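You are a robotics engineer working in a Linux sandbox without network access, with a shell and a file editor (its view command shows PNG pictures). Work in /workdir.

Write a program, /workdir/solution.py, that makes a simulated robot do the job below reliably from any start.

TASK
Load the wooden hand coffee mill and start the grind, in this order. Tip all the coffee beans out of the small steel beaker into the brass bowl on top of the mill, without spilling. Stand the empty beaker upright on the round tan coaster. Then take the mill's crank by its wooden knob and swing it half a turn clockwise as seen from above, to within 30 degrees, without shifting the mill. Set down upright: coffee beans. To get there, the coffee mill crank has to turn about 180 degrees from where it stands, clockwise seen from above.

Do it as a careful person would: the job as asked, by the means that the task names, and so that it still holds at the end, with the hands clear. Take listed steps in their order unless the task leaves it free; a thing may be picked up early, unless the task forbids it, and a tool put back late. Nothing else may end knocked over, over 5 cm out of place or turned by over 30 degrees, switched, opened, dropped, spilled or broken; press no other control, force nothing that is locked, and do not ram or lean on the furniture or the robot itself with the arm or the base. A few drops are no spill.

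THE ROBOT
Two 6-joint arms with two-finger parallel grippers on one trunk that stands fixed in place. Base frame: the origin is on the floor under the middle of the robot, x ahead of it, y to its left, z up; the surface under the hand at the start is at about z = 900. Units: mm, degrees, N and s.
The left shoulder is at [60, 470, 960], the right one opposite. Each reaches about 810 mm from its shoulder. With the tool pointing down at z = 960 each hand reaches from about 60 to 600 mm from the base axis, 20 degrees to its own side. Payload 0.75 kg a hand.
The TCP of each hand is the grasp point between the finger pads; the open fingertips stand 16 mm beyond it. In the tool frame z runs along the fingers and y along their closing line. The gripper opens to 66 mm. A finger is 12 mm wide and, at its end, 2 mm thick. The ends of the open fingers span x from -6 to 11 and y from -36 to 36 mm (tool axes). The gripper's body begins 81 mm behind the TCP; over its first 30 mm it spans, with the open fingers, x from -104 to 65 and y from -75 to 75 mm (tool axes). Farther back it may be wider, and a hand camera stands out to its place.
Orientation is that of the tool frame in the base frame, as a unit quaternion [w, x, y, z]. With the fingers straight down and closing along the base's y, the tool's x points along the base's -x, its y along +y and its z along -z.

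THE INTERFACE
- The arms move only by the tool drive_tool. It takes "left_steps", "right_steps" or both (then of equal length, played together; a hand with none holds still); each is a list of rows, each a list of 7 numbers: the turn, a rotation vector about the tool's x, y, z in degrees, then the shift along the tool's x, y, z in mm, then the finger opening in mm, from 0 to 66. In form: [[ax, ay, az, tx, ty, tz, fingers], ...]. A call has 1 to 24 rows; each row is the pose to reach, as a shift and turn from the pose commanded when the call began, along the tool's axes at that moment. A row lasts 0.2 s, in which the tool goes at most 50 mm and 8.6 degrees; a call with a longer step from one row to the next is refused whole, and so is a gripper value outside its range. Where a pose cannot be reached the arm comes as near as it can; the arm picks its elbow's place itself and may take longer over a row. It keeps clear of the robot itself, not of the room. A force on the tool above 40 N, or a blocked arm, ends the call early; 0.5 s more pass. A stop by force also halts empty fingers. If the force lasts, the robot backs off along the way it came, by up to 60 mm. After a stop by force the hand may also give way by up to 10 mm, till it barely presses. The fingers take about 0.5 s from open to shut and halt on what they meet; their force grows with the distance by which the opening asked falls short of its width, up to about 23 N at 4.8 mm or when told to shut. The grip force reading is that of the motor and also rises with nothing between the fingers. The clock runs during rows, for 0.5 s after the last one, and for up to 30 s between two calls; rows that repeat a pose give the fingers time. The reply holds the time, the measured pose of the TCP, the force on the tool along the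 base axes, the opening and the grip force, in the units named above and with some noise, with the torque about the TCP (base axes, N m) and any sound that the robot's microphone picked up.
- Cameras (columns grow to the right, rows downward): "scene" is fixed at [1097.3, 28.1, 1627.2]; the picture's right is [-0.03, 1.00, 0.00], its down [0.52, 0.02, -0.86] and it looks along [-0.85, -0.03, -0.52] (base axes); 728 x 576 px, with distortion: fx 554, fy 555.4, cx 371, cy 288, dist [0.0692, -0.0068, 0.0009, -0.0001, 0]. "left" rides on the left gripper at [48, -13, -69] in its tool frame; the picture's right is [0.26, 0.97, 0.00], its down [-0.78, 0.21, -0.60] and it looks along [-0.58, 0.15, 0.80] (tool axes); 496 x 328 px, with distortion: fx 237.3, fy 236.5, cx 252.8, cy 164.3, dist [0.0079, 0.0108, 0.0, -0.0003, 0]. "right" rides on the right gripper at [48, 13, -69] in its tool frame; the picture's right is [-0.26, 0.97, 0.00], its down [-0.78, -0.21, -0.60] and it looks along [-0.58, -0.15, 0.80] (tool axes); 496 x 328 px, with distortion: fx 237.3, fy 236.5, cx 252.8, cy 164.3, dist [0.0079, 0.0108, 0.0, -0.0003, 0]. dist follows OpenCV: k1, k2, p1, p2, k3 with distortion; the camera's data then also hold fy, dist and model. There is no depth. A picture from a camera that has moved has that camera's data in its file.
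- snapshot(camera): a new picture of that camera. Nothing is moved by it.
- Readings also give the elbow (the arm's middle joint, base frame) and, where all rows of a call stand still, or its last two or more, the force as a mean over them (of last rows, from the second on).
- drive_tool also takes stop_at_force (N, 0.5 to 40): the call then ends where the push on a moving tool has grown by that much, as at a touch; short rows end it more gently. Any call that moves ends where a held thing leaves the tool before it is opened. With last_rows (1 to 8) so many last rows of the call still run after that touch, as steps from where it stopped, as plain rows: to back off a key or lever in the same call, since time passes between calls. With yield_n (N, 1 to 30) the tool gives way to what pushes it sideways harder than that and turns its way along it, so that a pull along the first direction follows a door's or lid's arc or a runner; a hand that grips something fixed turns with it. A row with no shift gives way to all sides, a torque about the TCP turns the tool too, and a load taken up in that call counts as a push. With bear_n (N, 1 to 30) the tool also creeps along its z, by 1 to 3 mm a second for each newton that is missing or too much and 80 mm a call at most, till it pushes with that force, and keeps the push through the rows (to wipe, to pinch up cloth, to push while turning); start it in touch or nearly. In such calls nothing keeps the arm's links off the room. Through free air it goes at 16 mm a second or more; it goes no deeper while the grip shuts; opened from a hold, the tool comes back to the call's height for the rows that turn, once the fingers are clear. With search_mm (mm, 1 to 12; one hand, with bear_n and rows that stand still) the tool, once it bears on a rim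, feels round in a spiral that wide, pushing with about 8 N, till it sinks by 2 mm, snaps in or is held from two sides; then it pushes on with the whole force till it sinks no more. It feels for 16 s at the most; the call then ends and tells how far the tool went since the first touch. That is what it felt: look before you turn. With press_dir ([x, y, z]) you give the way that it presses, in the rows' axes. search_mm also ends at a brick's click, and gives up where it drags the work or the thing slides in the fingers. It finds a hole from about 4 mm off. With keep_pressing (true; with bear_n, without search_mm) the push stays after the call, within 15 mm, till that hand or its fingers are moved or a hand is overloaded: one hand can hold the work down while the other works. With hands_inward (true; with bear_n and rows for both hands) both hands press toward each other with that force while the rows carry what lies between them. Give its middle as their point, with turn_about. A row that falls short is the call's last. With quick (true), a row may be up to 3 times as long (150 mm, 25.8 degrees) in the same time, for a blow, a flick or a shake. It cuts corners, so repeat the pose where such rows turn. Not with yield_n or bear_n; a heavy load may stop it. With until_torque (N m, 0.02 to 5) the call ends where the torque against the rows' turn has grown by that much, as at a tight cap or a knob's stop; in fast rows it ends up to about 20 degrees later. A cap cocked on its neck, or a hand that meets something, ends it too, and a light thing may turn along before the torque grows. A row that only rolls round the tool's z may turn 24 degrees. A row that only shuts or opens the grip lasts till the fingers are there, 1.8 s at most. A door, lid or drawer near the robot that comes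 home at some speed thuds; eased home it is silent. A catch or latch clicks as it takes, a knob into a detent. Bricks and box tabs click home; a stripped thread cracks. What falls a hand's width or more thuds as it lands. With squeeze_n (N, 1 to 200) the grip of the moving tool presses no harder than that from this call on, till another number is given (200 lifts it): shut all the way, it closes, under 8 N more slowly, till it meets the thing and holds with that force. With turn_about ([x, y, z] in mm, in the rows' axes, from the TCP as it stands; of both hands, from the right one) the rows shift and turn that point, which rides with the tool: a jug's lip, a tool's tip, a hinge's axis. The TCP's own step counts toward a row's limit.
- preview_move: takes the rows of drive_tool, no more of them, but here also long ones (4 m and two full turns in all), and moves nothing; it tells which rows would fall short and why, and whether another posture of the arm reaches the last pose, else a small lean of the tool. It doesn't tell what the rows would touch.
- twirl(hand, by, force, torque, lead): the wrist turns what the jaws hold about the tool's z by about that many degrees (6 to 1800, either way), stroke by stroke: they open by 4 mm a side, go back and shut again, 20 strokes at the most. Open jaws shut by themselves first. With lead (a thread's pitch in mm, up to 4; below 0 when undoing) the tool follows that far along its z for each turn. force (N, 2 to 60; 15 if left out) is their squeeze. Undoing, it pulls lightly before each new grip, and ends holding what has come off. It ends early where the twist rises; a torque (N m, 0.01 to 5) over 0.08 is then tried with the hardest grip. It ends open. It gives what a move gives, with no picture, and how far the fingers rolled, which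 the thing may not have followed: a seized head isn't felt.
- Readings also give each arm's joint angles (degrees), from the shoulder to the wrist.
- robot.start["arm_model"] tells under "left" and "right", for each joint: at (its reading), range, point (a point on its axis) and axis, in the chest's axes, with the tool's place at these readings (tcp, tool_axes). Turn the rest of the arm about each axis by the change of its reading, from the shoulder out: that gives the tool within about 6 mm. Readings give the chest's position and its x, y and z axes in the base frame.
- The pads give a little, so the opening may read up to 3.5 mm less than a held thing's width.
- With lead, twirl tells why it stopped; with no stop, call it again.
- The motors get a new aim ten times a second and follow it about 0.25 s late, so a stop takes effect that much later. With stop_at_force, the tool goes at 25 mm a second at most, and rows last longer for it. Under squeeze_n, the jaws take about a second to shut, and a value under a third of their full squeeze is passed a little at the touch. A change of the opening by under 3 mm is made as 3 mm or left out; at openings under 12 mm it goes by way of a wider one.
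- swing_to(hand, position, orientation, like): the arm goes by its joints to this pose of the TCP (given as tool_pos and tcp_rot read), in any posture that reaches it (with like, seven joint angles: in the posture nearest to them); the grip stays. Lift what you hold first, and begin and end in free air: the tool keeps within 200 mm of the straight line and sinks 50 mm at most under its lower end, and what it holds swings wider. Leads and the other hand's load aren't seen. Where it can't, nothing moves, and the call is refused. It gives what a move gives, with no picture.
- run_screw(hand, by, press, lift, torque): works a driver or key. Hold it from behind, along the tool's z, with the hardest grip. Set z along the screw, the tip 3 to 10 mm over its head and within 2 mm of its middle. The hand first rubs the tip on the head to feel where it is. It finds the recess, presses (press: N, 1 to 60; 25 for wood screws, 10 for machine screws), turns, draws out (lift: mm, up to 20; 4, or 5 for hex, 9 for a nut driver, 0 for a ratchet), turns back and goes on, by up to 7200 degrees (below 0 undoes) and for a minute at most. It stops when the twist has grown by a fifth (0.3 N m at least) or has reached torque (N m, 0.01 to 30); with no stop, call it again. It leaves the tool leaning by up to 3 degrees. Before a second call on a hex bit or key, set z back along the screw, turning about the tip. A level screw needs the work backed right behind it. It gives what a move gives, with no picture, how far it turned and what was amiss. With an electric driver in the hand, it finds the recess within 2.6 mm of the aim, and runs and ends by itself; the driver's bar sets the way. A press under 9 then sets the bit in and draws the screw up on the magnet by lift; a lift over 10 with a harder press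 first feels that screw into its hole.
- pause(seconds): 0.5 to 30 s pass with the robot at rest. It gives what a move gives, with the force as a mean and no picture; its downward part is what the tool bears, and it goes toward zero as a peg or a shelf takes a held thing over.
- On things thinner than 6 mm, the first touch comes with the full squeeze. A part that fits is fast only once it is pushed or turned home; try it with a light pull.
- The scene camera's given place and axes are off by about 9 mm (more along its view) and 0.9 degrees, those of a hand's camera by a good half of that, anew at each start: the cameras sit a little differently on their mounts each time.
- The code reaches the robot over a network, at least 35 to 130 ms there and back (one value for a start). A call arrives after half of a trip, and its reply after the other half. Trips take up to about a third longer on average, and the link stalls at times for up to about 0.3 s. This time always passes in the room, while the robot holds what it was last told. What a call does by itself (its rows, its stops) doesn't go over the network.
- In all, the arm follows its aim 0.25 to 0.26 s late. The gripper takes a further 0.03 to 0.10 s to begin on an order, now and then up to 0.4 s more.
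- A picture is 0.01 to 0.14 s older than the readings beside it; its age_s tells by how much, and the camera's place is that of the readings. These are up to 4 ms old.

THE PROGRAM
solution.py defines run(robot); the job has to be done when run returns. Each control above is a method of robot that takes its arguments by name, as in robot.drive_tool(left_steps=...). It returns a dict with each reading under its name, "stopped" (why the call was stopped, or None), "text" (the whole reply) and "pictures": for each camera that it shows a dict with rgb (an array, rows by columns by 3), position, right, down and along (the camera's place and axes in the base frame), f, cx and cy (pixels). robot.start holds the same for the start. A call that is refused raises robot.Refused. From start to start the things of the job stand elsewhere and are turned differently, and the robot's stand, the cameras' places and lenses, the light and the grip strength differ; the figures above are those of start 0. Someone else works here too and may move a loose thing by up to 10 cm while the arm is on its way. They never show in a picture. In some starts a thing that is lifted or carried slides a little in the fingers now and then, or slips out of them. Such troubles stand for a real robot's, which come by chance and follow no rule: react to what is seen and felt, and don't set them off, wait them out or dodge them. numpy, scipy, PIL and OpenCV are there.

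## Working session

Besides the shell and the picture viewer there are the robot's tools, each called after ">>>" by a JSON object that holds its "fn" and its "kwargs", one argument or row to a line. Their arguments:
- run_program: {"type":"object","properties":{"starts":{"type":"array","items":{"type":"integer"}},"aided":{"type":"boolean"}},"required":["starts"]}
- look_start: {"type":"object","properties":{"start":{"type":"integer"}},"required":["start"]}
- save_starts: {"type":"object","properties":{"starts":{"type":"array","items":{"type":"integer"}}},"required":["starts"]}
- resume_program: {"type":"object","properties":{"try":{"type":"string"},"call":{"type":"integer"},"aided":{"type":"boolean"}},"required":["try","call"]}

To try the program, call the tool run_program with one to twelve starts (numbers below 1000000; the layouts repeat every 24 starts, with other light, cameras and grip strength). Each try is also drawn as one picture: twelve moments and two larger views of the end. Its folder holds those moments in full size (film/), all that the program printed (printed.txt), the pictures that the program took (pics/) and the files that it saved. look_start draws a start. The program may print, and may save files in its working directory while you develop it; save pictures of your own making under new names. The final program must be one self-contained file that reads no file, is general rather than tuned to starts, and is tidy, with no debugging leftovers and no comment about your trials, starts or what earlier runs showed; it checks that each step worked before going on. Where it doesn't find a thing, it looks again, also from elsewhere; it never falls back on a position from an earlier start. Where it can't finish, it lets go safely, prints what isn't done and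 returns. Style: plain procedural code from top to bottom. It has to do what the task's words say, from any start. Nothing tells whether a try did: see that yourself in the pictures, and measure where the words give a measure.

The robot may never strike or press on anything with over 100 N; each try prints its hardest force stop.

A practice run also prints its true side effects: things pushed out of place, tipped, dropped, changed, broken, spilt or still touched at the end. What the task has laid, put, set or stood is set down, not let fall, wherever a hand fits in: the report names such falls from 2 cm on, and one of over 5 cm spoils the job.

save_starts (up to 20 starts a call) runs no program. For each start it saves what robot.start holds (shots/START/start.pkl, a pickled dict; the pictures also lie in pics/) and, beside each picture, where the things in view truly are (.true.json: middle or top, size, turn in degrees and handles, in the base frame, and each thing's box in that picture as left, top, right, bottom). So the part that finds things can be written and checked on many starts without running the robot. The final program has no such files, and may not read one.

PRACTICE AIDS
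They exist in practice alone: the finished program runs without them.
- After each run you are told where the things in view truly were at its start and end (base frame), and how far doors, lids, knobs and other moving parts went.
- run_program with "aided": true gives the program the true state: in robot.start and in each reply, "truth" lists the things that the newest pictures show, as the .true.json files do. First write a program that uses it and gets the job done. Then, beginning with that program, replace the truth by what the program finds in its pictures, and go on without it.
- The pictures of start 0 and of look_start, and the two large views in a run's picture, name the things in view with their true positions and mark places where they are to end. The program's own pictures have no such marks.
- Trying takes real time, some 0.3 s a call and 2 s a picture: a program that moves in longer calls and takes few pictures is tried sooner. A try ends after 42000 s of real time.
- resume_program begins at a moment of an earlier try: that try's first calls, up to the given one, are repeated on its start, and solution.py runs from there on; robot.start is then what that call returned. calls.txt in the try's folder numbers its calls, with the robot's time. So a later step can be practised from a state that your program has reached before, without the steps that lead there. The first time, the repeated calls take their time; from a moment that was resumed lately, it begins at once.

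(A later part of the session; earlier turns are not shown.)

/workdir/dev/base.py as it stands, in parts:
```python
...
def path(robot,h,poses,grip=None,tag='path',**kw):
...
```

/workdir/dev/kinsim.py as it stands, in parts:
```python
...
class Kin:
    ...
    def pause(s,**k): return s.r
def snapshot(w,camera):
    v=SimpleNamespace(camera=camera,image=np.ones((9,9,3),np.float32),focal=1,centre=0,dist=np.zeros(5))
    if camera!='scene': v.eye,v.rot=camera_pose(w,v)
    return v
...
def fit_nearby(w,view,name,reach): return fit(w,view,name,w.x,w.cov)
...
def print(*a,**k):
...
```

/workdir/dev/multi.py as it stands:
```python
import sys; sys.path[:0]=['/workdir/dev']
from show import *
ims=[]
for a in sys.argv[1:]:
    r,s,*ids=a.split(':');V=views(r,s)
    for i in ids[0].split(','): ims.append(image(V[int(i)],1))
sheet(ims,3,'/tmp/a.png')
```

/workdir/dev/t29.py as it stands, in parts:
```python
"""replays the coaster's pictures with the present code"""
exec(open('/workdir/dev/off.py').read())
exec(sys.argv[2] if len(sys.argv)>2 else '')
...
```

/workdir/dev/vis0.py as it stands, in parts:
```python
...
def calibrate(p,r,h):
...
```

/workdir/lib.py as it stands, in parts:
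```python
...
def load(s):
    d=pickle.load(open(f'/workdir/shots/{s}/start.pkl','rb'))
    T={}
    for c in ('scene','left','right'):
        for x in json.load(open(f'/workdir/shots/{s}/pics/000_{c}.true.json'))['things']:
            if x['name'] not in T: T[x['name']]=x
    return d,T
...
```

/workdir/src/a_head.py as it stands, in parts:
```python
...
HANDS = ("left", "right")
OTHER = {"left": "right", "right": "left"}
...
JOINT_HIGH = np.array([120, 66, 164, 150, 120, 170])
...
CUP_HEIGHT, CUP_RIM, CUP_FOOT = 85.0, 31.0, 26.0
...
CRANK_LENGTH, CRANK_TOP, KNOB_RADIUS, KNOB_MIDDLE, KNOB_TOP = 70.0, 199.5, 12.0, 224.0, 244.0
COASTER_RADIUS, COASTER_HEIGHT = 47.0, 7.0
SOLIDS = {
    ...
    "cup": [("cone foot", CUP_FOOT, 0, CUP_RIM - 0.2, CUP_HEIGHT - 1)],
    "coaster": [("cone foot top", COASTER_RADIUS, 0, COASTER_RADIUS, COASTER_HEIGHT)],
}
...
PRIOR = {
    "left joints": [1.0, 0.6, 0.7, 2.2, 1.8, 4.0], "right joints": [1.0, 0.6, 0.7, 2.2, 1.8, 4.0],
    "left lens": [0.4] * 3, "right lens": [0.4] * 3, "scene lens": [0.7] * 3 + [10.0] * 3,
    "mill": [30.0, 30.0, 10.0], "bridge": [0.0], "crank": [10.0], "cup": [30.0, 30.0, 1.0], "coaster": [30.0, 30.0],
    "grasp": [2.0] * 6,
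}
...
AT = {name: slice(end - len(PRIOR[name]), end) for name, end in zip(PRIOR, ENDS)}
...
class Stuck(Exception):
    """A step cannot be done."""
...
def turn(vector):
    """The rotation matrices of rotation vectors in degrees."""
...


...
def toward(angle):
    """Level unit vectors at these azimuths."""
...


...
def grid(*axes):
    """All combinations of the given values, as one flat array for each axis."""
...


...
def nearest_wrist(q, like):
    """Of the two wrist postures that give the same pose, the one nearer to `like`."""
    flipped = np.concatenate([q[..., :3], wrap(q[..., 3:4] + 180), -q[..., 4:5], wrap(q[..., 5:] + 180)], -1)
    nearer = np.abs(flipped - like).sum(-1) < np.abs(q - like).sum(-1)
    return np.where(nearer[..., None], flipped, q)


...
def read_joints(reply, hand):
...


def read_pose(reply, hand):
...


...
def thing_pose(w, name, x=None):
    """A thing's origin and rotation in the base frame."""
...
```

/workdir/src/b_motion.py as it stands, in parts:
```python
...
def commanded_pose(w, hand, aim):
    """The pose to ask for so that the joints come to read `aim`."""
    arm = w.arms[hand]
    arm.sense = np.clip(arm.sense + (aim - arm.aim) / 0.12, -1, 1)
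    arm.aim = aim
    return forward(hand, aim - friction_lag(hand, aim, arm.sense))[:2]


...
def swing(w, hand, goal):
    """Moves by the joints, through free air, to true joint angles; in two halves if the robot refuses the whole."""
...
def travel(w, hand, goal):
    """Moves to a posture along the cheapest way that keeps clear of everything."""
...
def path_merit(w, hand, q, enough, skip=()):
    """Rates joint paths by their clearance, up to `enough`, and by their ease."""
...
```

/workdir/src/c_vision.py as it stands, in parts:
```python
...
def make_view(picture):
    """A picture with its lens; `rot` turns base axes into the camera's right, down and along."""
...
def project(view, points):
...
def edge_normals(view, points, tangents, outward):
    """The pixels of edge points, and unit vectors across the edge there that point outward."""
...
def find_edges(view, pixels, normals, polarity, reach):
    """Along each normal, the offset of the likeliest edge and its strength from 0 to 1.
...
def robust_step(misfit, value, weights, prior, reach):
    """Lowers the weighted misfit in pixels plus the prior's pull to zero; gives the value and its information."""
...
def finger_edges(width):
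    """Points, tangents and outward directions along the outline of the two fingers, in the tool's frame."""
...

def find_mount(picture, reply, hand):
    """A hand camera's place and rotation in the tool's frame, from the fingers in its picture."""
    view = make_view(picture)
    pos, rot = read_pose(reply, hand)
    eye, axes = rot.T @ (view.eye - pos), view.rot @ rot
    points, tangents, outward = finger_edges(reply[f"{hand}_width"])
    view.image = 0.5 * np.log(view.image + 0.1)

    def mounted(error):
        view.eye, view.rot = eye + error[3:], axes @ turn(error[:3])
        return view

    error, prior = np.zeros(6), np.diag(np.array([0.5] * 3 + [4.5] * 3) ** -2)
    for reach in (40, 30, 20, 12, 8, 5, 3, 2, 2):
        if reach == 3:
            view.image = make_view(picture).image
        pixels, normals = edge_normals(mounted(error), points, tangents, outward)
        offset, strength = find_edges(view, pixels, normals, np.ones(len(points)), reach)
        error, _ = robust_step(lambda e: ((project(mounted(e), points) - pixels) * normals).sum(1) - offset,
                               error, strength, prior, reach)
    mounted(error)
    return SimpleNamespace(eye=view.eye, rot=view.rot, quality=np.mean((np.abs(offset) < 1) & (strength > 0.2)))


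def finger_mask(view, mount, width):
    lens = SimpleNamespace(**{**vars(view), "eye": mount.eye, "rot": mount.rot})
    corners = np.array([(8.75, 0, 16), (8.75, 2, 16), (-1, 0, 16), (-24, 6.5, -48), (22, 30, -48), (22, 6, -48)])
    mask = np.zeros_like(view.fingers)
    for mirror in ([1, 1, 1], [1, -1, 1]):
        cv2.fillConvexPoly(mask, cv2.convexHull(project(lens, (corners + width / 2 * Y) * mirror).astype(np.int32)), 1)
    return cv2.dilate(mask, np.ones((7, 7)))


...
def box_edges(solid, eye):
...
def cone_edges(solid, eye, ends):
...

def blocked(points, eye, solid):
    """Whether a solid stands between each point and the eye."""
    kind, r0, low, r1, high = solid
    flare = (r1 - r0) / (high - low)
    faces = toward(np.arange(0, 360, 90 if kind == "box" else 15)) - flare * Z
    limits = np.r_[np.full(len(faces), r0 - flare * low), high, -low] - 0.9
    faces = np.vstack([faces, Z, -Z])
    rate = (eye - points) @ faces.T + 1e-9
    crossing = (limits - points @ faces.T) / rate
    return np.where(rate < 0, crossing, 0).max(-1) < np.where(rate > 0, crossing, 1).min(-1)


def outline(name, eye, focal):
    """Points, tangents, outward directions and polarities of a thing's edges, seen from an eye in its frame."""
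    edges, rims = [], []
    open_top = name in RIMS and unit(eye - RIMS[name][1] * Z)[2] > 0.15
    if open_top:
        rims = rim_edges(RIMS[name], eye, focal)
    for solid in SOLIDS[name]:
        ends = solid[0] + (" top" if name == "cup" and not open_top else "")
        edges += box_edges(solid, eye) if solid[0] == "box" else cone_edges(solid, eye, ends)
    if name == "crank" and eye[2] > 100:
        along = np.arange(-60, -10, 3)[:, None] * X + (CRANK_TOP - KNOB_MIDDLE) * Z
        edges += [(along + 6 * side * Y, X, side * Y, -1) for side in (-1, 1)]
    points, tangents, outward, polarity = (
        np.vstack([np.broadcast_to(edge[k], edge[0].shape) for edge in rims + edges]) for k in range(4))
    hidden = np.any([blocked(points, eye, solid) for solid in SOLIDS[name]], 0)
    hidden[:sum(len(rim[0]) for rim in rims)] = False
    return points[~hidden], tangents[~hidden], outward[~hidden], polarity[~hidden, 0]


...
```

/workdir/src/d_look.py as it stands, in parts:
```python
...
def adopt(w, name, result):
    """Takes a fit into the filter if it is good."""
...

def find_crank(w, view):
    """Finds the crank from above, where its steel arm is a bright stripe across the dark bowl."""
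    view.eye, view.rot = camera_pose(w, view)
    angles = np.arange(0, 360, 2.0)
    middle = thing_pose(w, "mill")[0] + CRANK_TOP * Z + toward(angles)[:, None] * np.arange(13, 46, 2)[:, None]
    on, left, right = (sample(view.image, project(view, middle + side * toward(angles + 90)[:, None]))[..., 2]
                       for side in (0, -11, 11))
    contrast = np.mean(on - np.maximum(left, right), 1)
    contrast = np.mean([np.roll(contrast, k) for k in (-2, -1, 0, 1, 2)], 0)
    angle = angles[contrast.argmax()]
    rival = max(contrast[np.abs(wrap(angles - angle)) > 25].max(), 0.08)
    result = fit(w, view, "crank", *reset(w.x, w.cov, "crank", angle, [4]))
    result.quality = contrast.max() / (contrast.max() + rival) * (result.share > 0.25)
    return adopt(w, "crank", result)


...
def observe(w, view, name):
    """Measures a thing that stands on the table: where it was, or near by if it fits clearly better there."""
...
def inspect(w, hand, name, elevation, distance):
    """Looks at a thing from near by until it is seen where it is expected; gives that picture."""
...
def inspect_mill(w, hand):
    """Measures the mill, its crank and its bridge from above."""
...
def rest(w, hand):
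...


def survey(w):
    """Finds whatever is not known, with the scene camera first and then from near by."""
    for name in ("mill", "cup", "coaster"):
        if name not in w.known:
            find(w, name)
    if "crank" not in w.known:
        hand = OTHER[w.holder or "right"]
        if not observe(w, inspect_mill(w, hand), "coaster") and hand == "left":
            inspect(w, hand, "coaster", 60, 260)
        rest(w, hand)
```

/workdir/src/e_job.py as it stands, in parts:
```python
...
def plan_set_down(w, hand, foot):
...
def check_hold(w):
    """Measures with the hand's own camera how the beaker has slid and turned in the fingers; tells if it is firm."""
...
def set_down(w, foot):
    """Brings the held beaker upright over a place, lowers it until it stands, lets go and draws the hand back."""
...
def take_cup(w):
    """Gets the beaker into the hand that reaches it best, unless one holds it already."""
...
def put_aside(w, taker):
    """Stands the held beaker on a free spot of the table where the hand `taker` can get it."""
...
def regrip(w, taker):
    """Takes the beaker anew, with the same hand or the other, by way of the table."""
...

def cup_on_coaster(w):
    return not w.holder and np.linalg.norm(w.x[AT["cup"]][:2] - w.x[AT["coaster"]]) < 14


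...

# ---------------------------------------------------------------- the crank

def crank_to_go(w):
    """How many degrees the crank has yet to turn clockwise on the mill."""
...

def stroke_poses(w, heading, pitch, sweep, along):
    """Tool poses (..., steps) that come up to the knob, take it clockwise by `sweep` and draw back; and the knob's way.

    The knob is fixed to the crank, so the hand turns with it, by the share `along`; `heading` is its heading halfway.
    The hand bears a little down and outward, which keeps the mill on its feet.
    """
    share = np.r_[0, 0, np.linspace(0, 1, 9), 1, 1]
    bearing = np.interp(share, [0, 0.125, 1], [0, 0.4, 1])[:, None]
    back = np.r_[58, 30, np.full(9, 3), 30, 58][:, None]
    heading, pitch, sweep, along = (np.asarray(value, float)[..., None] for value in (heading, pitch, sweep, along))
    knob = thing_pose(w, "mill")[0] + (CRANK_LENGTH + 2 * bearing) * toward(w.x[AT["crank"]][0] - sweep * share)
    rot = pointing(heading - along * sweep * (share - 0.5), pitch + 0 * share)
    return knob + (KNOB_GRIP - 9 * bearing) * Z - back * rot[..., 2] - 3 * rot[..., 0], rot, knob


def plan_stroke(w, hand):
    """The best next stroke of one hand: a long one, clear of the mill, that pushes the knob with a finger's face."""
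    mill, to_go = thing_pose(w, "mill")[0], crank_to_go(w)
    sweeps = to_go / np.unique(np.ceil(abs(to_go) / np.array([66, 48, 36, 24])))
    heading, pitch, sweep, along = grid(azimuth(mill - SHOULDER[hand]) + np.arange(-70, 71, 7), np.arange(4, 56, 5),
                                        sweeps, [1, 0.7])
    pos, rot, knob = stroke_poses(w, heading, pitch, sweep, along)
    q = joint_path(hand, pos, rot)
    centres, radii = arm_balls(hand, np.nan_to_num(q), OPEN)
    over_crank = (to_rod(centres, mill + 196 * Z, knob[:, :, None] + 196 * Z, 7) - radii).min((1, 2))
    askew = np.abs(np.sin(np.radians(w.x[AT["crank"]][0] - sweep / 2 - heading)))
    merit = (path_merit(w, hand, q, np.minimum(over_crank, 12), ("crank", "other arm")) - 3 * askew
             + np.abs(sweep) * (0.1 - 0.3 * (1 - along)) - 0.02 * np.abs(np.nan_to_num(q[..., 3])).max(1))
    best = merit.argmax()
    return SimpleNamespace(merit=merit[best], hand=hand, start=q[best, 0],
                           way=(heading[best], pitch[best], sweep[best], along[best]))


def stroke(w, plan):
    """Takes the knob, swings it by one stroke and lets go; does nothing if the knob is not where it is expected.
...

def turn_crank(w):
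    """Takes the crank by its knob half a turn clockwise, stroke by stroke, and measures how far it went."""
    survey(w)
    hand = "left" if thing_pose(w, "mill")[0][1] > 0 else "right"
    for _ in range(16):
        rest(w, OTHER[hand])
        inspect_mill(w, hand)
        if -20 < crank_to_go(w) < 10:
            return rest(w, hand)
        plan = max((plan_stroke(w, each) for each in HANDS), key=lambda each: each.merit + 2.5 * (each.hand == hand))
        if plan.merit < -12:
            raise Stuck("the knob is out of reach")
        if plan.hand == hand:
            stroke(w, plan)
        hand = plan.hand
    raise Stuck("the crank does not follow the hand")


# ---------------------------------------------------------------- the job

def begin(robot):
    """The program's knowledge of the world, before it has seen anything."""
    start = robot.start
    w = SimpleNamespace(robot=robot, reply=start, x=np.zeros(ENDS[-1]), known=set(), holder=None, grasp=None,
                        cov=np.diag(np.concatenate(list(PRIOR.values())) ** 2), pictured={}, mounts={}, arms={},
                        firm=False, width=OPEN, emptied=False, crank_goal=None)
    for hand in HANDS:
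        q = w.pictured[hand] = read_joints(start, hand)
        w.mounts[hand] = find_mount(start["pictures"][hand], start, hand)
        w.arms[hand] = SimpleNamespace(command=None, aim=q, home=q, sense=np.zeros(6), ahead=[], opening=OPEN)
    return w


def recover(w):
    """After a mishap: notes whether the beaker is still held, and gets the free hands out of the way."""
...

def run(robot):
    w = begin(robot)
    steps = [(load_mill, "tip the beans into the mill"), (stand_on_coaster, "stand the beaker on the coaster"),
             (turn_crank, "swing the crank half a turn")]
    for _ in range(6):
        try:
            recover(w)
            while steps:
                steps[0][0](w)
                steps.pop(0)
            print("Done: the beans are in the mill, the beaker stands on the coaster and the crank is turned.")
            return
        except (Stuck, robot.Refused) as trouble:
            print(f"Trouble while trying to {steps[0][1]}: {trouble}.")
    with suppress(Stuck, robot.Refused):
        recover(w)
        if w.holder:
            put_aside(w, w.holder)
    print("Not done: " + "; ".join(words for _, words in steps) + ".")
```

```bash
cd /workdir && python - <<'EOF'
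import re
p='src/c_vision.py';s=open(p).read()
s=s.replace('''def blocked(points, eye, solid):''','''def disc_edges(eye):
    """The coaster's top face; where its dark side shows, the picture gets darker outward."""
    out = toward(np.arange(0, 360, 7.5))
    side_seen = out @ eye > COASTER_RADIUS + 0.2 * eye[2]
    return [(COASTER_RADIUS * out + COASTER_HEIGHT * Z, np.cross(Z, out), out, -1 * side_seen[:, None])]


def blocked(points, eye, solid):''')
s=s.replace('''        edges += box_edges(solid, eye) if solid[0] == "box" else cone_edges(solid, eye, ends)
''','''        edges += box_edges(solid, eye) if solid[0] == "box" else cone_edges(solid, eye, ends)
    if name == "coaster":
        edges = disc_edges(eye)
''')
open(p,'w').write(s)
p='src/a_head.py';s=open(p).read()
s=s.replace("COASTER_RADIUS, COASTER_HEIGHT = 47.0, 7.0","COASTER_RADIUS, COASTER_HEIGHT = 46.5, 7.0").replace('"coaster": [("cone foot top",','"coaster": [("cone",')
open(p,'w').write(s)
EOF
export OMP_NUM_THREADS=1 OPENBLAS_NUM_THREADS=1; python dev/t29.py 18,19,20;  ./lg 20 17 | head -32; ./lg 20 11 | head -40; python dev/multi.py 20:17:3,4,25 20:11:3,4,5
```

```text
scene 21 fails 0 err mean 2.5 worst [(7.3, 'start1:2'), (4.7, 'start10:2'), (3.8, 'start14:2'), (3.4, 'start19:2')] q [70. 70. 72. 73.] median 0.83
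first 13 fails 0 err mean 3.3 worst [(13.1, 'start11:3'), (9.0, 'start17:3'), (3.0, 'start6:3'), (3.0, 'start6:3')] q [56. 63. 66. 69.] median 0.71
held 25 fails 0 err mean 2.1 worst [(11.6, 'start17:25'), (6.0, 'start6:14'), (4.3, 'start20:23'), (3.1, 'start5:12')] q [68. 69. 73. 75.] median 0.80
stands 22 fails 0 err mean 1.0 worst [(2.1, 'start8:12'), (1.8, 'start7:19'), (1.6, 'start17:26'), (1.5, 'start2:23')] q [33. 36. 43. 53.] median 0.64
mounts {'left': np.float64(0.99), 'right': np.float64(0.99)}
 picture 0 scene load_mill/survey/find
 adopt mill q0.62 sh1.00 su1 at [456.6 -59.8 900. ] moved [456.6 -59.8 0. ] err [-1.4 22.2 0. ] -24.5
 picture 1 scene load_mill/survey/find
 adopt cup q0.82 sh1.00 su0 at [ 315.2 -259. 900. ] moved [ 315.2 -259. -0. ] err [-1.8 24. -0.5] tilt 0/0 
 picture 2 scene load_mill/survey/find
 adopt coaster q0.75 sh1.00 su0 at [498. 121.9 900. ] moved [498. 121.9 0. ] err [ 0. 19.9 0.5] 
7 t11.7 look/travel/swing l n0 pos[ 391.3 41.5 1227.9] q[ -49 10 58 -11 63 -143] w65.9 g0.0
 picture 3 left inspect_mill/inspect/look
 poor mill q0.29 sh1.00 su1
 poor mill q0.27 sh0.99 su2
 poor mill q0.29 sh1.00 su3
 adopt mill q0.54 sh1.00 su6 at [459.3 -68.2 900. ] moved [ 1.2 -9. 0. ] err [ 1.3 13.8 0. ] -24.1
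 adopt crank q0.90 sh1.00 su4 at [ 518.2 -32.2 1124. ] moved [-11.1 36. 0. ] err 3.8 [-2.8 18.8 0. ] now 40.0 30.0
 poor coaster q0.35 sh1.00 su2
 poor coaster q0.42 sh1.00 su14
 poor coaster q0.40 sh1.00 su3
 poor coaster q0.49 sh1.00 su17
 adopt coaster q0.68 sh1.00 su0 at [489.1 120.8 900. ] moved [-7. 6.4 0. ] err [-8.9 18.8 0.5] 
10 t17.3 rest/travel/swing l n0 pos[ 306.4 464.6 1151.5] q[ -1 -19 92 -1 108 -5] w65.9 g0.0
11 t18.9 look/travel/swing r n0 pos[ 262.2 -316.4 1097. ] q[ 32 -27 110 7 86 -9] w65.9 g0.0
 picture 4 right pick_cup/inspect/look
 adopt cup q0.88 sh1.00 su10 at [ 310.4 -275.3 899.6] moved [-6.4 -8.1 -0.4] err [-6.6 7.7 -0.9] tilt 0/0 
 poor mill q0.35 sh1.00 su2
 poor mill q0.38 sh1.00 su25
 poor mill q0.26 sh1.00 su15
 adopt mill q0.58 sh1.00 su3 at [454.6 -75.6 900. ] moved [ 2.5 -1.4 0. ] err [-3.4 6.4 0. ] -23.6
14 t24.1 pick_cup/travel/swing r n0 pos[ 262.1 -316.9 1096.2] q[ 35 -28 110 2 85 18] w65.9 g0.1
15 t26.2 pick_cup/travel/swing r n0 pos[ 269.4 -241.3 1088.3] q[ 77 3 102 -54 110 121] w65.9 g0.1
16 t27.2 pick_cup/travel/swing r n0 pos[ 267.3 -240.4 969. ] q[ 77 14 114 -50 97 139] w65.9 g0.0
 picture 5 right load_mill/take_cup/pick_cup
 poor cup q0.49 sh0.88 su2
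mounts {'left': np.float64(1.0), 'right': np.float64(1.0)}
 picture 0 scene load_mill/survey/find
 adopt mill q0.63 sh1.00 su1 at [475.2 -16.7 900. ] moved [475.2 -16.7 0. ] err [ 6.2 -1.7 0. ] -11.6
 picture 1 scene load_mill/survey/find
 adopt cup q0.72 sh1.00 su1 at [ 469.7 -410.2 900. ] moved [ 469.7 -410.2 0. ] err [ 7.7 5.8 -0.5] tilt 0/0 
 picture 2 scene load_mill/survey/find
 adopt coaster q0.82 sh1.00 su1 at [297.2 14.4 900. ] moved [297.2 14.4 0. ] err [6.2 1.4 0.5] 
7 t12.2 look/travel/swing l n0 pos[ 408.9 77.4 1225.8] q[ -45 6 64 -11 61 -143] w66.0 g0.0
 picture 3 left inspect_mill/inspect/look
 poor mill q0.25 sh0.99 su0
 poor mill q0.25 sh0.96 su4
 poor mill q0.25 sh0.98 su5
 poor mill q0.24 sh0.99 su1
 adopt mill q0.59 sh0.93 su20 at [470.5 5.7 900. ] moved [-4.5 20.9 0. ] err [ 1.5 20.7 0. ] -10.2
 adopt crank q0.92 sh1.00 su1 at [ 528.6 48.7 1124. ] moved [-11.9 43. 0. ] err -0.7 [ 4.6 19.7 0. ] now 40.0 38.0
 poor coaster q0.45 sh0.37 su1
 FAIL coaster q0.33 sh0.65 su0 at [297.2 14.4 900. ] moved [0. 0. 0.] err [6.2 1.4 0.5] 
10 t16.5 look/travel/swing l n0 pos[ 353. 76.8 1098.8] q[ -38 9 83 -44 69 -144] w66.0 g0.1
 picture 4 left survey/inspect/look
 poor coaster q0.54 sh1.00 su5
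 poor coaster q0.40 sh1.00 su2
 adopt coaster q0.65 sh1.00 su1 at [292.2 22.7 900. ] moved [-5. 8.3 0. ] err [1.2 9.7 0.5] 
13 t20.5 rest/travel/swing l n0 pos[ 306.2 455.8 1159.2] q[ 0 -20 91 -4 107 -5] w66.0 g0.1
14 t21.9 look/travel/swing r n0 pos[ 387. -421.1 1093.8] q[ 4 -13 99 7 83 -7] w66.0 g0.0
 picture 5 right pick_cup/inspect/look
 poor cup q0.21 sh1.00 su1
 poor cup q0.25 sh1.00 su1
 poor cup q0.25 sh1.00 su3
 poor cup q0.21 sh1.00 su3
 adopt cup q0.71 sh1.00 su1 at [ 461.9 -418.8 899.9] moved [ -0.4 -14.2 -0.2] err [-0.1 -2.8 -0.6] tilt 0/0 
17 t26.0 pick_cup/travel/swing r n0 pos[ 329.9 -435.7 1024.8] q[ 7 -52 159 2 5 -6] w66.0 g0.0
18 t27.3 pick_cup/travel/swing r n0 pos[ 397.4 -422.9 976.1] q[ 8 -23 156 -2 -21 -3] w66.0 g0.0
 picture 6 right load_mill/take_cup/pick_cup
 poor cup q0.42 sh0.75 su1
 poor cup q0.52 sh0.73 su6
 poor cup q0.41 sh0.77 su11
 adopt cup q0.81 sh0.70 su5 at [ 455.2 -410. 900.1] moved [-6.7 8.8 0.2] err [-6.8 6. -0.4] tilt 0/0 
21 t30.5 take_cup/pick_cup/glide r n6 pos[ 418.4 -408.4 970.2] q[ 11 -16 154 4 -27 -3] w66.0 g0.2
 picture 7 right load_mill/take_cup/pick_cup
 adopt cup q0.85 sh0.73 su1 at [ 455.2 -409.9 900.2] moved [-0. 0. 0.1] err [-6.8 6.1 -0.3] tilt 0/0 
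```

View /tmp/a.png

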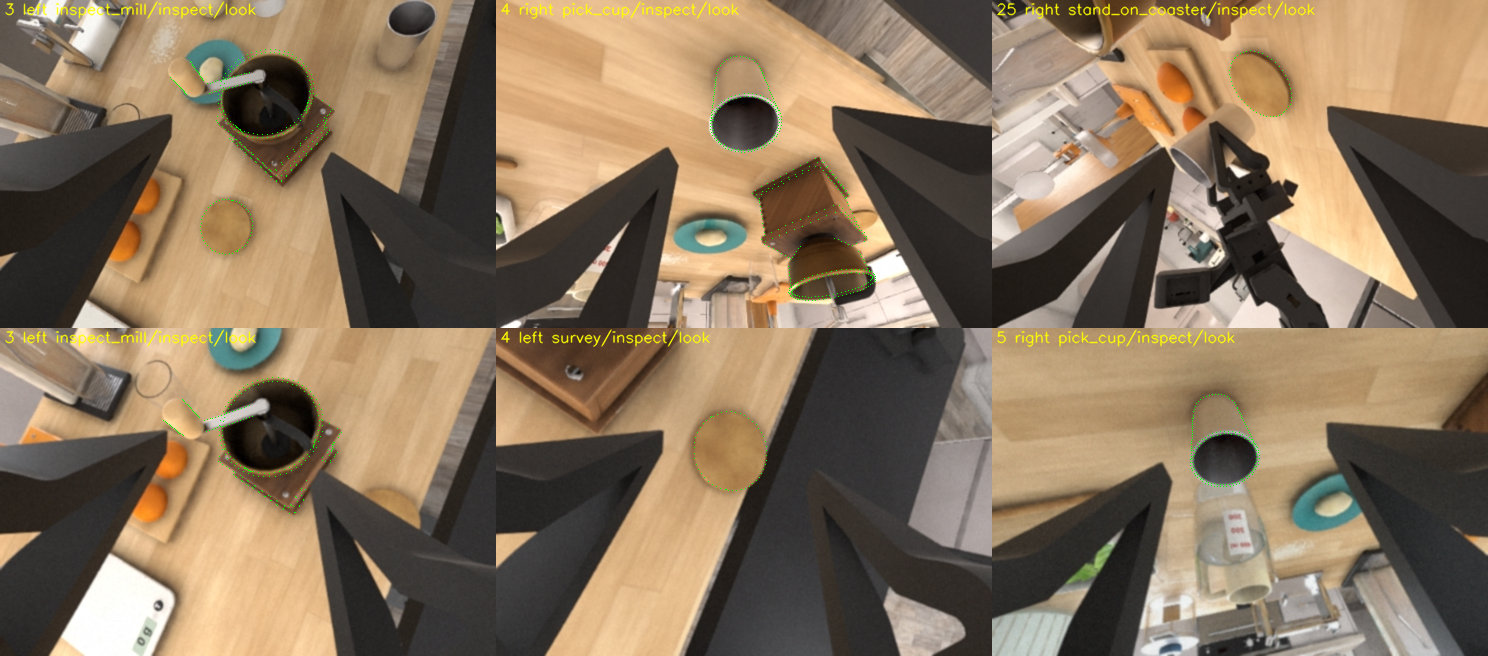

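```bash
cd /workdir && grep -h mounts runs/0{17,18,19,20}*/log.txt | sed 's/np.float64//g' | sort | uniq -c; ls shots | wc -l; cat kin.sh; sed -n 1,200p dev/kin.py | head -90
```

```text
      1 mounts {'left': (0.59), 'right': (1.0)}
      2 mounts {'left': (0.99), 'right': (0.99)}
      3 mounts {'left': (0.99), 'right': (1.0)}
      1 mounts {'left': (1.0), 'right': (0.82)}
      2 mounts {'left': (1.0), 'right': (0.94)}
      1 mounts {'left': (1.0), 'right': (0.96)}
      2 mounts {'left': (1.0), 'right': (0.97)}
      2 mounts {'left': (1.0), 'right': (0.99)}
     10 mounts {'left': (1.0), 'right': (1.0)}
80
cd /workdir; (python dev/kinsim.py 0 12 $@ > /tmp/k1 2>&1 & python dev/kinsim.py 12 24 $@ > /tmp/k2 2>&1; wait); cat /tmp/k1 /tmp/k2 | cut -c1-330
UP=np.array([59.55,0,300.]);FORE=300.;HAND=199.7
QLO=np.array([-175,-104,2,-175,-105,-175.]);QHI=np.array([175,70,178,175,126,175.])
def rx(d): return rot([1,0,0],d)
def ry(d): return rot([0,1,0],d)
def rz(d): return rot([0,0,1],d)
def joints(r,h):
    q=np.array(r[h+'_joint angles'],float)[[0,1,3,4,5,6]]
    return q*([-1,1,1,-1,1,-1] if h=='left' else 1)
def fk(h,q):
    A=rz(q[0])@ry(q[1]);e=SH[h]+A@UP;B=A@ry(q[2]-90);w=e+B[:,0]*FORE
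    R=B@rx(q[3])@ry(q[4])@rx(q[5])@ry(90)
    return w+R[:,2]*HAND,R,e,w
def ik(h,p,R,like=None):
    w=p-R[:,2]*HAND-SH[h];d=np.linalg.norm(w);L=np.linalg.norm(UP)
    if d>L+FORE-12 or d<150: return None
    q1=np.degrees(np.arctan2(w[1],w[0]));el=np.degrees(np.arcsin(w[2]/d))
    a=np.degrees(np.arccos((L*L+d*d-FORE**2)/(2*L*d)));b=np.degrees(np.arccos((FORE**2+d*d-L*L)/(2*FORE*d)))
    q2=np.degrees(np.arctan2(UP[2],UP[0]))-(el+a);q3=90-(el-b)-q2
    W=(rz(q1)@ry(q2+q3-90)).T@R@ry(-90)
    out=[]
    for s in (1,-1):
        q5=s*np.degrees(np.arccos(np.clip(W[0,0],-1,1)));q4=np.degrees(np.arctan2(s*W[1,0],-s*W[2,0]))
        V=(rx(q4)@ry(q5)).T@W;q=np.array([q1,q2,q3,q4,q5,np.degrees(np.arctan2(V[2,1],V[1,1]))])
        if (q>QLO+4).all() and (q<QHI-4).all(): out.append(q)
    if not out: return None
    return min(out,key=lambda q:abs(q[3]) if like is None else abs(q-like).sum())
HULL=np.array([[x,y,z] for x in (-6,11) for y in (-36,36) for z in (16,)]+[[x,y,-90] for x in (-20,35) for y in (-75,75)]+[[-104,0,-96],[-104,0,-130],[65,0,-75]],float)
def jpath(h,q0,q1,mm=35,deg=7):
    for n in range(1,200):
        F=[fk(h,q0+(q1-q0)*k/n)[:2] for k in range(n+1)]
        if all(np.linalg.norm(a[0]-b[0])<mm and np.degrees(Rot.from_matrix(a[1].T@b[1]).magnitude())<deg for a,b in zip(F,F[1:])): return F[1:]
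```

```bash
cd /workdir && grep -l "0.59\|0.82" <(echo) ; for f in runs/0{17,18,19,20}*/log.txt; do head -1 $f | grep -qE "0\.(59|82|94)" && echo $f $(head -1 $f); done; cat > dev/t30.py <<'EOF'
"""camera mounts on all saved starts"""
exec(open('/workdir/dev/off.py').read())
R=[];ims=[]
for d in sorted(glob.glob('/workdir/shots/*'),key=lambda d:int(d.split('/')[-1])):
    s=pickle.load(open(d+'/start.pkl','rb'))
    for h in HANDS:
        m=find_mount(s['pictures'][h],s,h);v=make_view(s['pictures'][h]);p,r=read_pose(s,h)
        R.append((round(float(m.quality),2),d.split('/')[-1],h,(m.eye-r.T@(v.eye-p)).round(1).tolist()))
        if m.quality<0.9:
            v.eye,v.rot=m.eye,m.rot;im=np.clip(v.image*140,0,255).astype(np.uint8)
            for u in project(v,finger_edges(s[h+'_width'])[0]): cv2.circle(im,(int(round(u[0])),int(round(u[1]))),1,(0,255,0),-1)
            cv2.putText(im,str(R[-1][:3]),(5,15),0,.5,(255,255,0));ims.append(im)
R.sort();print(len(R));[print(r) for r in R[:14]]
ims=ims[:9];ims+=[0*ims[0]]*(-len(ims)%3)
cv2.imwrite('/tmp/a.png',np.vstack([np.hstack(ims[i:i+3]) for i in range(0,len(ims),3)])[...,::-1])
EOF
python dev/t30.py
```

```text
runs/017_start3/log.txt mounts {'left': np.float64(1.0), 'right': np.float64(0.94)}
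runs/018_start1/log.txt mounts {'left': np.float64(0.59), 'right': np.float64(1.0)}
runs/020_start15/log.txt mounts {'left': np.float64(1.0), 'right': np.float64(0.82)}
runs/020_start20/log.txt mounts {'left': np.float64(1.0), 'right': np.float64(0.94)}
160
(0.59, '1', 'left', [-5.8, 4.8, 5.9])
(0.75, '51', 'right', [-3.6, -1.0, 1.6])
(0.82, '15', 'right', [-5.3, -0.8, -3.6])
(0.84, '39', 'right', [-6.0, -6.4, 0.4])
(0.88, '27', 'right', [-2.6, -1.2, 6.0])
(0.9, '63', 'right', [-0.5, -0.1, -3.8])
(0.93, '31', 'right', [5.1, 2.3, -6.8])
(0.94, '20', 'right', [5.3, 2.2, -5.8])
(0.94, '26', 'right', [-0.4, -0.5, 7.2])
(0.94, '3', 'right', [-1.0, 4.9, 2.9])
(0.94, '79', 'right', [0.4, -1.3, 8.5])
(0.96, '32', 'right', [-1.2, -2.2, 2.4])
(0.96, '55', 'right', [-10.1, -3.4, 0.9])
(0.96, '7', 'right', [-2.0, -4.2, -0.2])
```

View /tmp/a.png

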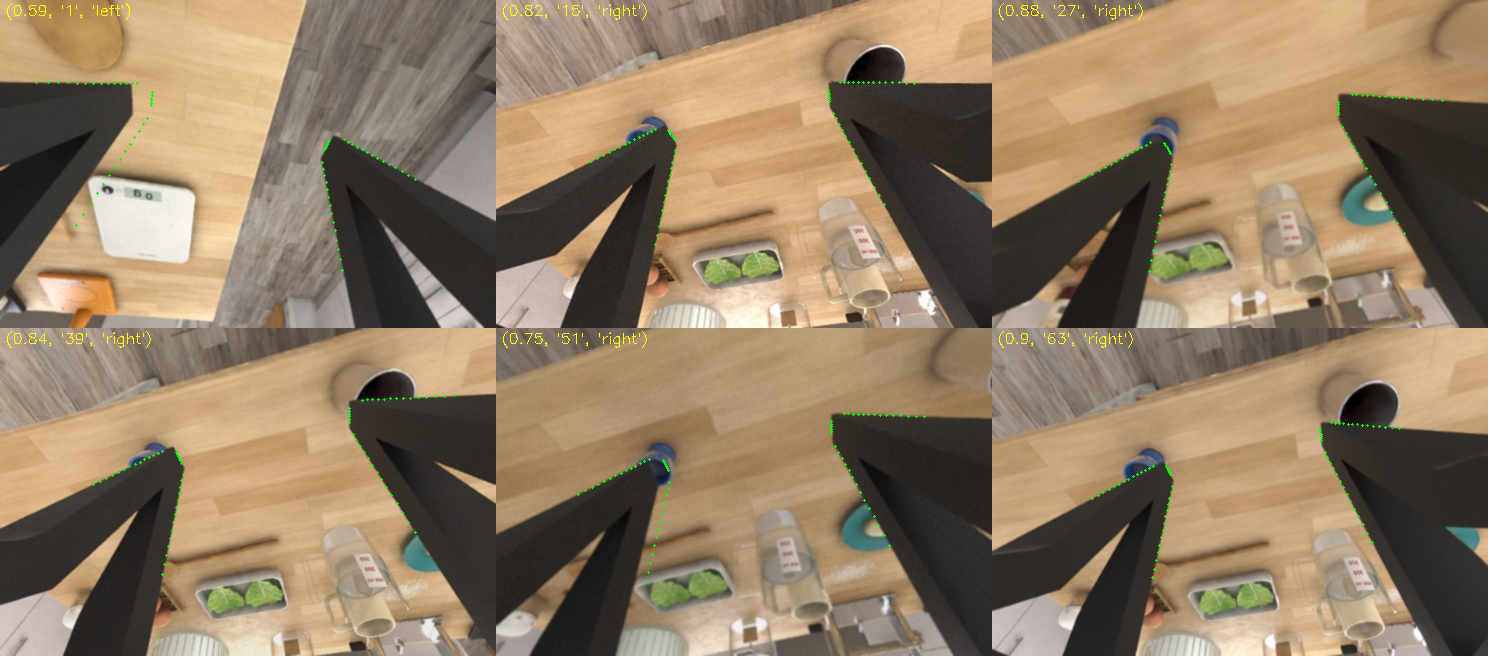

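```bash
cd /workdir && python - <<'EOF'
p='src/c_vision.py';s=open(p).read()
a=s.index('def find_mount(');b=s.index('def finger_mask(')
s=s[:a]+'''def find_mount(picture, reply, hand):
    """A hand camera's place and rotation in the tool's frame, from the fingers in its picture."""
    view, (pos, rot) = make_view(picture), read_pose(reply, hand)
    eye, axes, plain = rot.T @ (view.eye - pos), view.rot @ rot, view.image
    points, tangents, outward = finger_edges(reply[f"{hand}_width"])
    prior, shadows_lifted, fits = np.diag(np.array([0.5] * 3 + [4.5] * 3) ** -2), 0.5 * np.log(plain + 0.1), []

    def mounted(error):
        view.eye, view.rot = eye + error[3:], axes @ turn(error[:3])
        return view

    for guess in np.stack(grid([-5, 5], [-5, 5], [-6, 0, 6]), 1):
        error = np.r_[0, 0, 0, guess]
        for reach in (30, 20, 12, 8, 5, 3, 2, 2):
            view.image = shadows_lifted if reach > 3 else plain
            pixels, normals = edge_normals(mounted(error), points, tangents, outward)
            offset, strength = find_edges(view, pixels, normals, np.ones(len(points)), reach)
            error, _ = robust_step(lambda e: ((project(mounted(e), points) - pixels) * normals).sum(1) - offset,
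                                   error, strength, prior, reach)
        mounted(error)
        fits.append(SimpleNamespace(eye=view.eye, rot=view.rot, quality=np.mean((np.abs(offset) < 1) & (strength > 0.2))))
    return max(fits, key=lambda each: each.quality)


'''+s[b:]
open(p,'w').write(s)
EOF
time python dev/t30.py
```

```text
160
(0.82, '15', 'right', [-5.3, -0.8, -3.6])
(0.84, '39', 'right', [-6.0, -6.4, 0.4])
(0.88, '27', 'right', [-2.6, -1.2, 6.0])
(0.9, '63', 'right', [-0.6, -0.1, -3.9])
(0.93, '31', 'right', [5.1, 2.3, -6.8])
(0.94, '20', 'right', [5.3, 2.2, -5.8])
(0.94, '26', 'right', [-0.4, -0.5, 7.2])
(0.94, '3', 'right', [-1.0, 4.9, 2.9])
(0.94, '79', 'right', [0.4, -1.3, 8.4])
(0.96, '32', 'right', [-1.2, -2.2, 2.4])
(0.96, '55', 'right', [-10.1, -3.4, 0.9])
(0.96, '7', 'right', [-2.0, -4.2, -0.2])
(0.96, '75', 'right', [4.8, -2.0, -0.9])
(0.97, '2', 'right', [-1.6, -4.0, -1.3])
real	0m20.121s
user	0m20.147s
sys	0m0.164s
```

```bash
cd /workdir && python - <<'EOF'
def sub(p,a,b):
    s=open(p).read();assert s.count(a)==1,(p,a,s.count(a));open(p,'w').write(s.replace(a,b))
sub('src/a_head.py','''    nearer = np.abs(flipped - like).sum(-1) < np.abs(q - like).sum(-1)
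''','''    nearer = (np.abs(flipped - like).sum(-1) < np.abs(q - like).sum(-1)) & (np.abs(flipped[..., 3]) < JOINT_HIGH[3])
''')
sub('src/b_motion.py','''    arm = w.arms[hand]
    if w.reply["stopped"]:
        arm.aim, arm.sense = read_joints(w.reply, hand), np.zeros(6)
''','''    arm, q = w.arms[hand], read_joints(w.reply, hand)
    if abs(q[3] - arm.aim[3]) > 20:
        # With the wrist nearly straight, the robot chooses the forearm's roll itself.
        arm.aim = np.r_[arm.aim[:3], q[3:]]
    if w.reply["stopped"]:
        arm.aim, arm.sense = q, np.zeros(6)
''')
p='src/e_job.py'
s=open(p).read()
a=s.index('def cup_on_coaster(w):');b=s.index('# ---------------------------------------------------------------- the crank')
s=s[:a]+'''def on_coaster(w, within):
    """Looks whether the beaker stands upright on the coaster, at most so far from its middle."""
    if w.holder or np.linalg.norm(w.x[AT["cup"]][:2] - w.x[AT["coaster"]]) > COASTER_RADIUS:
        return False
    hand = "left" if w.x[AT["cup"]][1] > 0 else "right"
    rest(w, OTHER[hand])
    loosen(w, "coaster", 8)
    if not observe(w, inspect(w, hand, "cup", 65, 240), "coaster"):
        observe(w, inspect(w, hand, "coaster", 80, 260), "cup")
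    rest(w, hand)
    return np.linalg.norm(w.x[AT["cup"]][:2] - w.x[AT["coaster"]]) < within


def stand_on_coaster(w, within=13):
    """Stands the beaker on the coaster, unless it is seen to stand there."""
    for _ in range(8):
        survey(w)
        if on_coaster(w, within):
            return
        take_cup(w)
        hand, watcher = w.holder, OTHER[w.holder]
        top = thing_pose(w, "coaster")[0] + COASTER_HEIGHT * Z
        plan = plan_set_down(w, hand, top)
        if plan.merit < min(12, plan_set_down(w, watcher, top).merit):
            regrip(w, watcher)
            continue
        if plan.merit < -15:
            raise Stuck("the coaster is out of reach")
        rest(w, watcher)
        travel(w, hand, plan.path[-1])
        check_hold(w)
        loosen(w, "coaster", 8)
        adopt(w, "cup", fit_nearby(w, inspect(w, watcher, "coaster", 40, 260), "cup", 15))
        rest(w, watcher)
        if np.linalg.norm(thing_pose(w, "coaster")[0][:2] - top[:2]) < 25:
            set_down(w, thing_pose(w, "coaster")[0] + COASTER_HEIGHT * Z)
    raise Stuck("the beaker does not come to stand on the coaster")


def keep_on_coaster(w):
    """Looks once more, and puts the beaker back if its foot no longer rests wholly on the coaster."""
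    stand_on_coaster(w, COASTER_RADIUS - CUP_FOOT)


'''+s[b:]
open(p,'w').write(s)
sub('src/d_look.py','''def find_crank(w, view):''','''def loosen(w, name, sigma):
    """Trusts a thing's place less, so that the next picture measures it afresh."""
    w.cov[AT[name], AT[name]] += sigma ** 2 * np.eye(len(PRIOR[name]))


def find_crank(w, view):''')
sub('src/d_look.py','''def survey(w):''','''def calibrate(w, hand):
    """Finds how a hand's camera sits on its mount, against another background if the fingers do not stand out."""
    for waist in (-10, 10, -20, 20):
        if w.mounts[hand].quality > 0.8:
            return
        swing(w, hand, w.arms[hand].home + [waist, 0, 0, 0, 0, 0])
        w.reply = w.robot.pause(seconds=0.6)
        mount = find_mount(w.robot.snapshot(camera=hand)["pictures"][hand], w.reply, hand)
        w.mounts[hand] = max(w.mounts[hand], mount, key=lambda each: each.quality)


def survey(w):''')
sub(p,'''    The hand bears a little down and outward, which keeps the mill on its feet.
    """
    share = np.r_[0, 0, np.linspace(0, 1, 9), 1, 1]
    bearing = np.interp(share, [0, 0.125, 1], [0, 0.4, 1])[:, None]
    back = np.r_[58, 30, np.full(9, 3), 30, 58][:, None]
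    heading, pitch, sweep, along = (np.asarray(value, float)[..., None] for value in (heading, pitch, sweep, along))
''','''    The hand bears a little down and outward, which keeps the mill on its feet. A pushed knob creeps toward the palm and
    a pulled one toward the tips, so it is taken at the other end of the pads.
    """
    share = np.r_[0, 0, np.linspace(0, 1, 9), 1, 1]
    bearing = np.interp(share, [0, 0.125, 1], [0, 0.4, 1])[:, None]
    heading, pitch, sweep, along = (np.asarray(value, float)[..., None] for value in (heading, pitch, sweep, along))
    back = (np.r_[54, 26, np.zeros(9), 26, 54] + 8.5 + 3.5 * pushing(w, heading, sweep))[..., None]
''')
sub(p,'''def stroke_poses(w,''','''def pushing(w, heading, sweep):
    """1 for a stroke that pushes the knob along the fingers, -1 for one that pulls it, 0 for one that goes sideways."""
    return np.sign(sweep) * np.sin(np.radians(w.x[AT["crank"]][0] - sweep / 2 - heading))


def stroke_poses(w,''')
sub(p,'''def plan_stroke(w, hand):
    """The best next stroke of one hand: a long one, clear of the mill, that pushes the knob with a finger's face."""''','''def plan_stroke(w, hand, failed):
    """One hand's best next stroke: a long one, sideways, clear of the mill, and unlike those that failed."""''')
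sub(p,'''    askew = np.abs(np.sin(np.radians(w.x[AT["crank"]][0] - sweep / 2 - heading)))
    merit = (path_merit(w, hand, q, np.minimum(over_crank, 12), ("crank", "other arm")) - 3 * askew
             + np.abs(sweep) * (0.1 - 0.3 * (1 - along)) - 0.02 * np.abs(np.nan_to_num(q[..., 3])).max(1))
''','''    alike = sum(np.exp(-((heading - each.way[0]) / 20) ** 2 - ((pitch - each.way[1]) / 12) ** 2)
                for each in failed if each.hand == hand)
    merit = (path_merit(w, hand, q, np.minimum(over_crank, 12), ("crank", "other arm"))
             - 3 * np.abs(pushing(w, heading, sweep)) - 4 * alike
             + np.abs(sweep) * (0.1 - 0.3 * (1 - along)) - 0.02 * np.abs(np.nan_to_num(q[..., 3])).max(1))
''')
s=open(p).read()
a=s.index('def turn_crank(w):');b=s.index('# ---------------------------------------------------------------- the job')
s=s[:a]+'''def turn_crank(w):
    """Takes the crank by its knob half a turn clockwise, stroke by stroke, and measures how far it went."""
    survey(w)
    hand, tried, left_before = "left" if thing_pose(w, "mill")[0][1] > 0 else "right", [], np.inf
    for _ in range(18):
        rest(w, OTHER[hand])
        inspect_mill(w, hand)
        if -20 < crank_to_go(w) < 10:
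            return rest(w, hand)
        if abs(crank_to_go(w)) < left_before - 10:
            tried, left_before = [], abs(crank_to_go(w))
        plan = max((plan_stroke(w, each, tried) for each in HANDS), key=lambda each: each.merit + 2.5 * (each.hand == hand))
        if plan.merit < -12:
            raise Stuck("the knob is out of reach")
        if plan.hand == hand:
            stroke(w, plan)
            tried.append(plan)
        hand = plan.hand
    raise Stuck("the crank does not follow the hand")


'''+s[b:]
a=s.index('def run(robot):')
s=s[:a]+'''def run(robot):
    w = begin(robot)
    steps = [(load_mill, "tip the beans into the mill"), (stand_on_coaster, "stand the beaker on the coaster"),
             (turn_crank, "swing the crank half a turn"), (keep_on_coaster, "check that the beaker is still in place")]
    troubles = (Stuck, robot.Refused, ValueError, cv2.error)
    for _ in range(6):
        try:
            for hand in HANDS:
                calibrate(w, hand)
            recover(w)
            while steps:
                steps[0][0](w)
                steps.pop(0)
            print("Done: the beans are in the mill, the beaker stands on the coaster and the crank is turned.")
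            return
        except troubles as trouble:
            print(f"Trouble while trying to {steps[0][1]}: {trouble}.")
    with suppress(*troubles):
        recover(w)
        if w.holder:
            put_aside(w, w.holder)
    print("Not done: " + "; ".join(words for _, words in steps) + ".")
'''
s=s.replace("SimpleNamespace(command=None,","SimpleNamespace(command=read_pose(start, hand),")
open(p,'w').write(s)
EOF
cat dev/kinsim.py
```

```text
"""Runs the job with perfect arms and stubbed vision, to test the planning."""
exec(open('/workdir/dev/off.py').read())
import traceback
LINE=[];S=SimpleNamespace()
class Kin:
    class Refused(Exception): pass
    def __init__(s,d): s.start=d;s.r={k:v for k,v in d.items() if k!='pictures'};s.n=0
    def sync(s,h):
        w=S.w;a=w.arms[h];q=a.aim;p,R,_,_=forward(h,q)
        if w.holder==h:
            f,l=cup_in_tool(w);ground=907 if np.linalg.norm((p+R@f)[:2]-S.T['coaster'])<40 else 900
            p=p+Z*max(0,ground-(p+R@f)[2])
        s.r=dict(s.r);s.r[h+'_joint angles']=np.insert(q*JOINT_SIGN[h],2,0).tolist();s.r[h+'_tool_pos']=p.tolist();s.r[h+'_tcp_rot']=np.roll(Rotation.from_matrix(R).as_quat(),1).tolist()
        s.r[h+'_width']=66. if a.opening>60 else 55. if p[2]<1060 or w.holder==h else 22.;s.r['stopped']=None;s.n+=1;return s.r
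    def swing_to(s,hand,**k):
        w=S.w;q0=read_joints(s.r,hand);g=clearance(w,hand,np.linspace(q0,w.arms[hand].aim,40));S.gap=min(S.gap,g[3:-3].min()-min(0,min(g[0],g[-1])-20)*0)
        if g.min()<10: LINE.append(f'[swing {hand[0]} gap {g.min():.0f} ends {g[0]:.0f} {g[-1]:.0f}]')
        return s.sync(hand)
    def drive_tool(s,**k): return s.sync('left' if 'left_steps' in k else 'right')
    def pause(s,**k): return s.r
def snapshot(w,camera):
    v=SimpleNamespace(camera=camera,image=np.ones((9,9,3),np.float32),focal=1,centre=0,dist=np.zeros(5))
    if camera!='scene': v.eye,v.rot=camera_pose(w,v)
    return v
def put(w,name):
    if name=='cup' and name in w.known: return True
    w.x[AT[name]]=S.T[name];w.known.add(name);return True
def find(w,name,trust_scene=True): put(w,name)
def observe(w,view,name): return put(w,name)
def check_hold(w): return True
def beans_left(w,view): return False
def fit_nearby(w,view,name,reach): return fit(w,view,name,w.x,w.cov)
def find_crank(w,view):
    if 'crank' not in w.known: put(w,'crank')
    return True
def find_bridge(w,view): w.x[AT['bridge']]=180
def check_arrival(w,hand): pass
def fit(w,view,name,x,cov,guess=None): return SimpleNamespace(quality=1,surprise=0,share=1,x=x,cov=cov)
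_begin=begin
def begin(r): S.w=_begin(r);return S.w
def spy(name,fmt):
    f=globals()[name]
    def g(*a,**k):
        r=f(*a,**k)
        if sys._getframe(1).f_code.co_name not in ('<lambda>','<listcomp>','put_aside'): LINE.append(fmt(a,r))
        return r
    globals()[name]=g
hd=lambda a,r:f'{wrap(azimuth(r.rot[:,2])-azimuth(a[2]-SHOULDER[a[1]])):.0f}/{-np.degrees(np.arcsin(r.rot[2,2])):.0f}'
spy('plan_grip',lambda a,r:f'grip{a[1][0].upper()} {r.merit:.0f} {hd(a,r)}')
spy('plan_set_down',lambda a,r:f'set{a[1][0].upper()} {r.merit:.0f}')
spy('plan_pour',lambda a,r:f'pour{a[1][0].upper()} {r.merit:.0f}')
spy('pour',lambda a,r:f'POUR {wrap(a[1].way[0]-a[0].x[AT["mill"]][2]):.0f}/{a[1].way[1]:.0f}/{a[1].way[2]:.0f} g{a[1].gap:.0f} q3 {a[1].path[:,2].min():.0f}')
spy('looks_empty',lambda a,r:'up' if thing_pose(a[0],'cup')[1][2,2]>.9 else '')
spy('regrip',lambda a,r:'HO')
spy('set_down',lambda a,r:f'down@{a[1][0]:.0f},{a[1][1]:.0f}')
def print(*a,**k):
    if k: __builtins__.print(*a,**k)
    elif not a[0].startswith('Done'): LINE.append(a[0])
spy('stroke',lambda a,r:f'{a[1].hand[0].upper()}{a[1].merit:.0f}/{a[1].way[2]:.0f}')
def simulate(s,shake=0,seed=0):
    d,T=load(s);m=T['coffee mill'];rng=np.random.default_rng(seed*100+s)
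    S.T={'mill':np.r_[m['centre'][:2],m['yaw']-90],'crank':m['yaw']-40,'cup':np.r_[T['coffee bean cup']['centre'][:2],0],'coaster':np.array(T['coaster']['centre'][:2])}
    while shake:
        n=rng.choice(['mill','cup','coaster']);new=dict(S.T);new[n]=new[n].copy();new[n][:2]+=toward(rng.uniform(0,360))[:2]*rng.uniform(.5,1)*shake
        D=lambda a,b:np.linalg.norm(new[a][:2]-new[b][:2])
        if D('mill','cup')>125 and D('mill','coaster')>135 and D('cup','coaster')>90 and 280<new[n][0]<570: S.T=new;LINE.append(f'{n}{new[n][:2].astype(int)}');break
    S.gap=999;r=Kin(d)
    try: run(r)
    except Stuck as e: LINE.append(f'STUCK {e} in '+'/'.join(f.name for f in traceback.extract_tb(e.__traceback__)[2:]))
    print(s,'|'.join(LINE),f'| gap {S.gap:.0f} n {r.n}',flush=True);LINE.clear()
if __name__=='__main__':
    import os
    if os.environ.get('X'): exec(open('/workdir/dev/'+os.environ['X']).read())
    for s in range(int(sys.argv[1]),int(sys.argv[2])): simulate(s,float(sys.argv[3]) if len(sys.argv)>3 else 0,int(sys.argv[4]) if len(sys.argv)>4 else 0)
```

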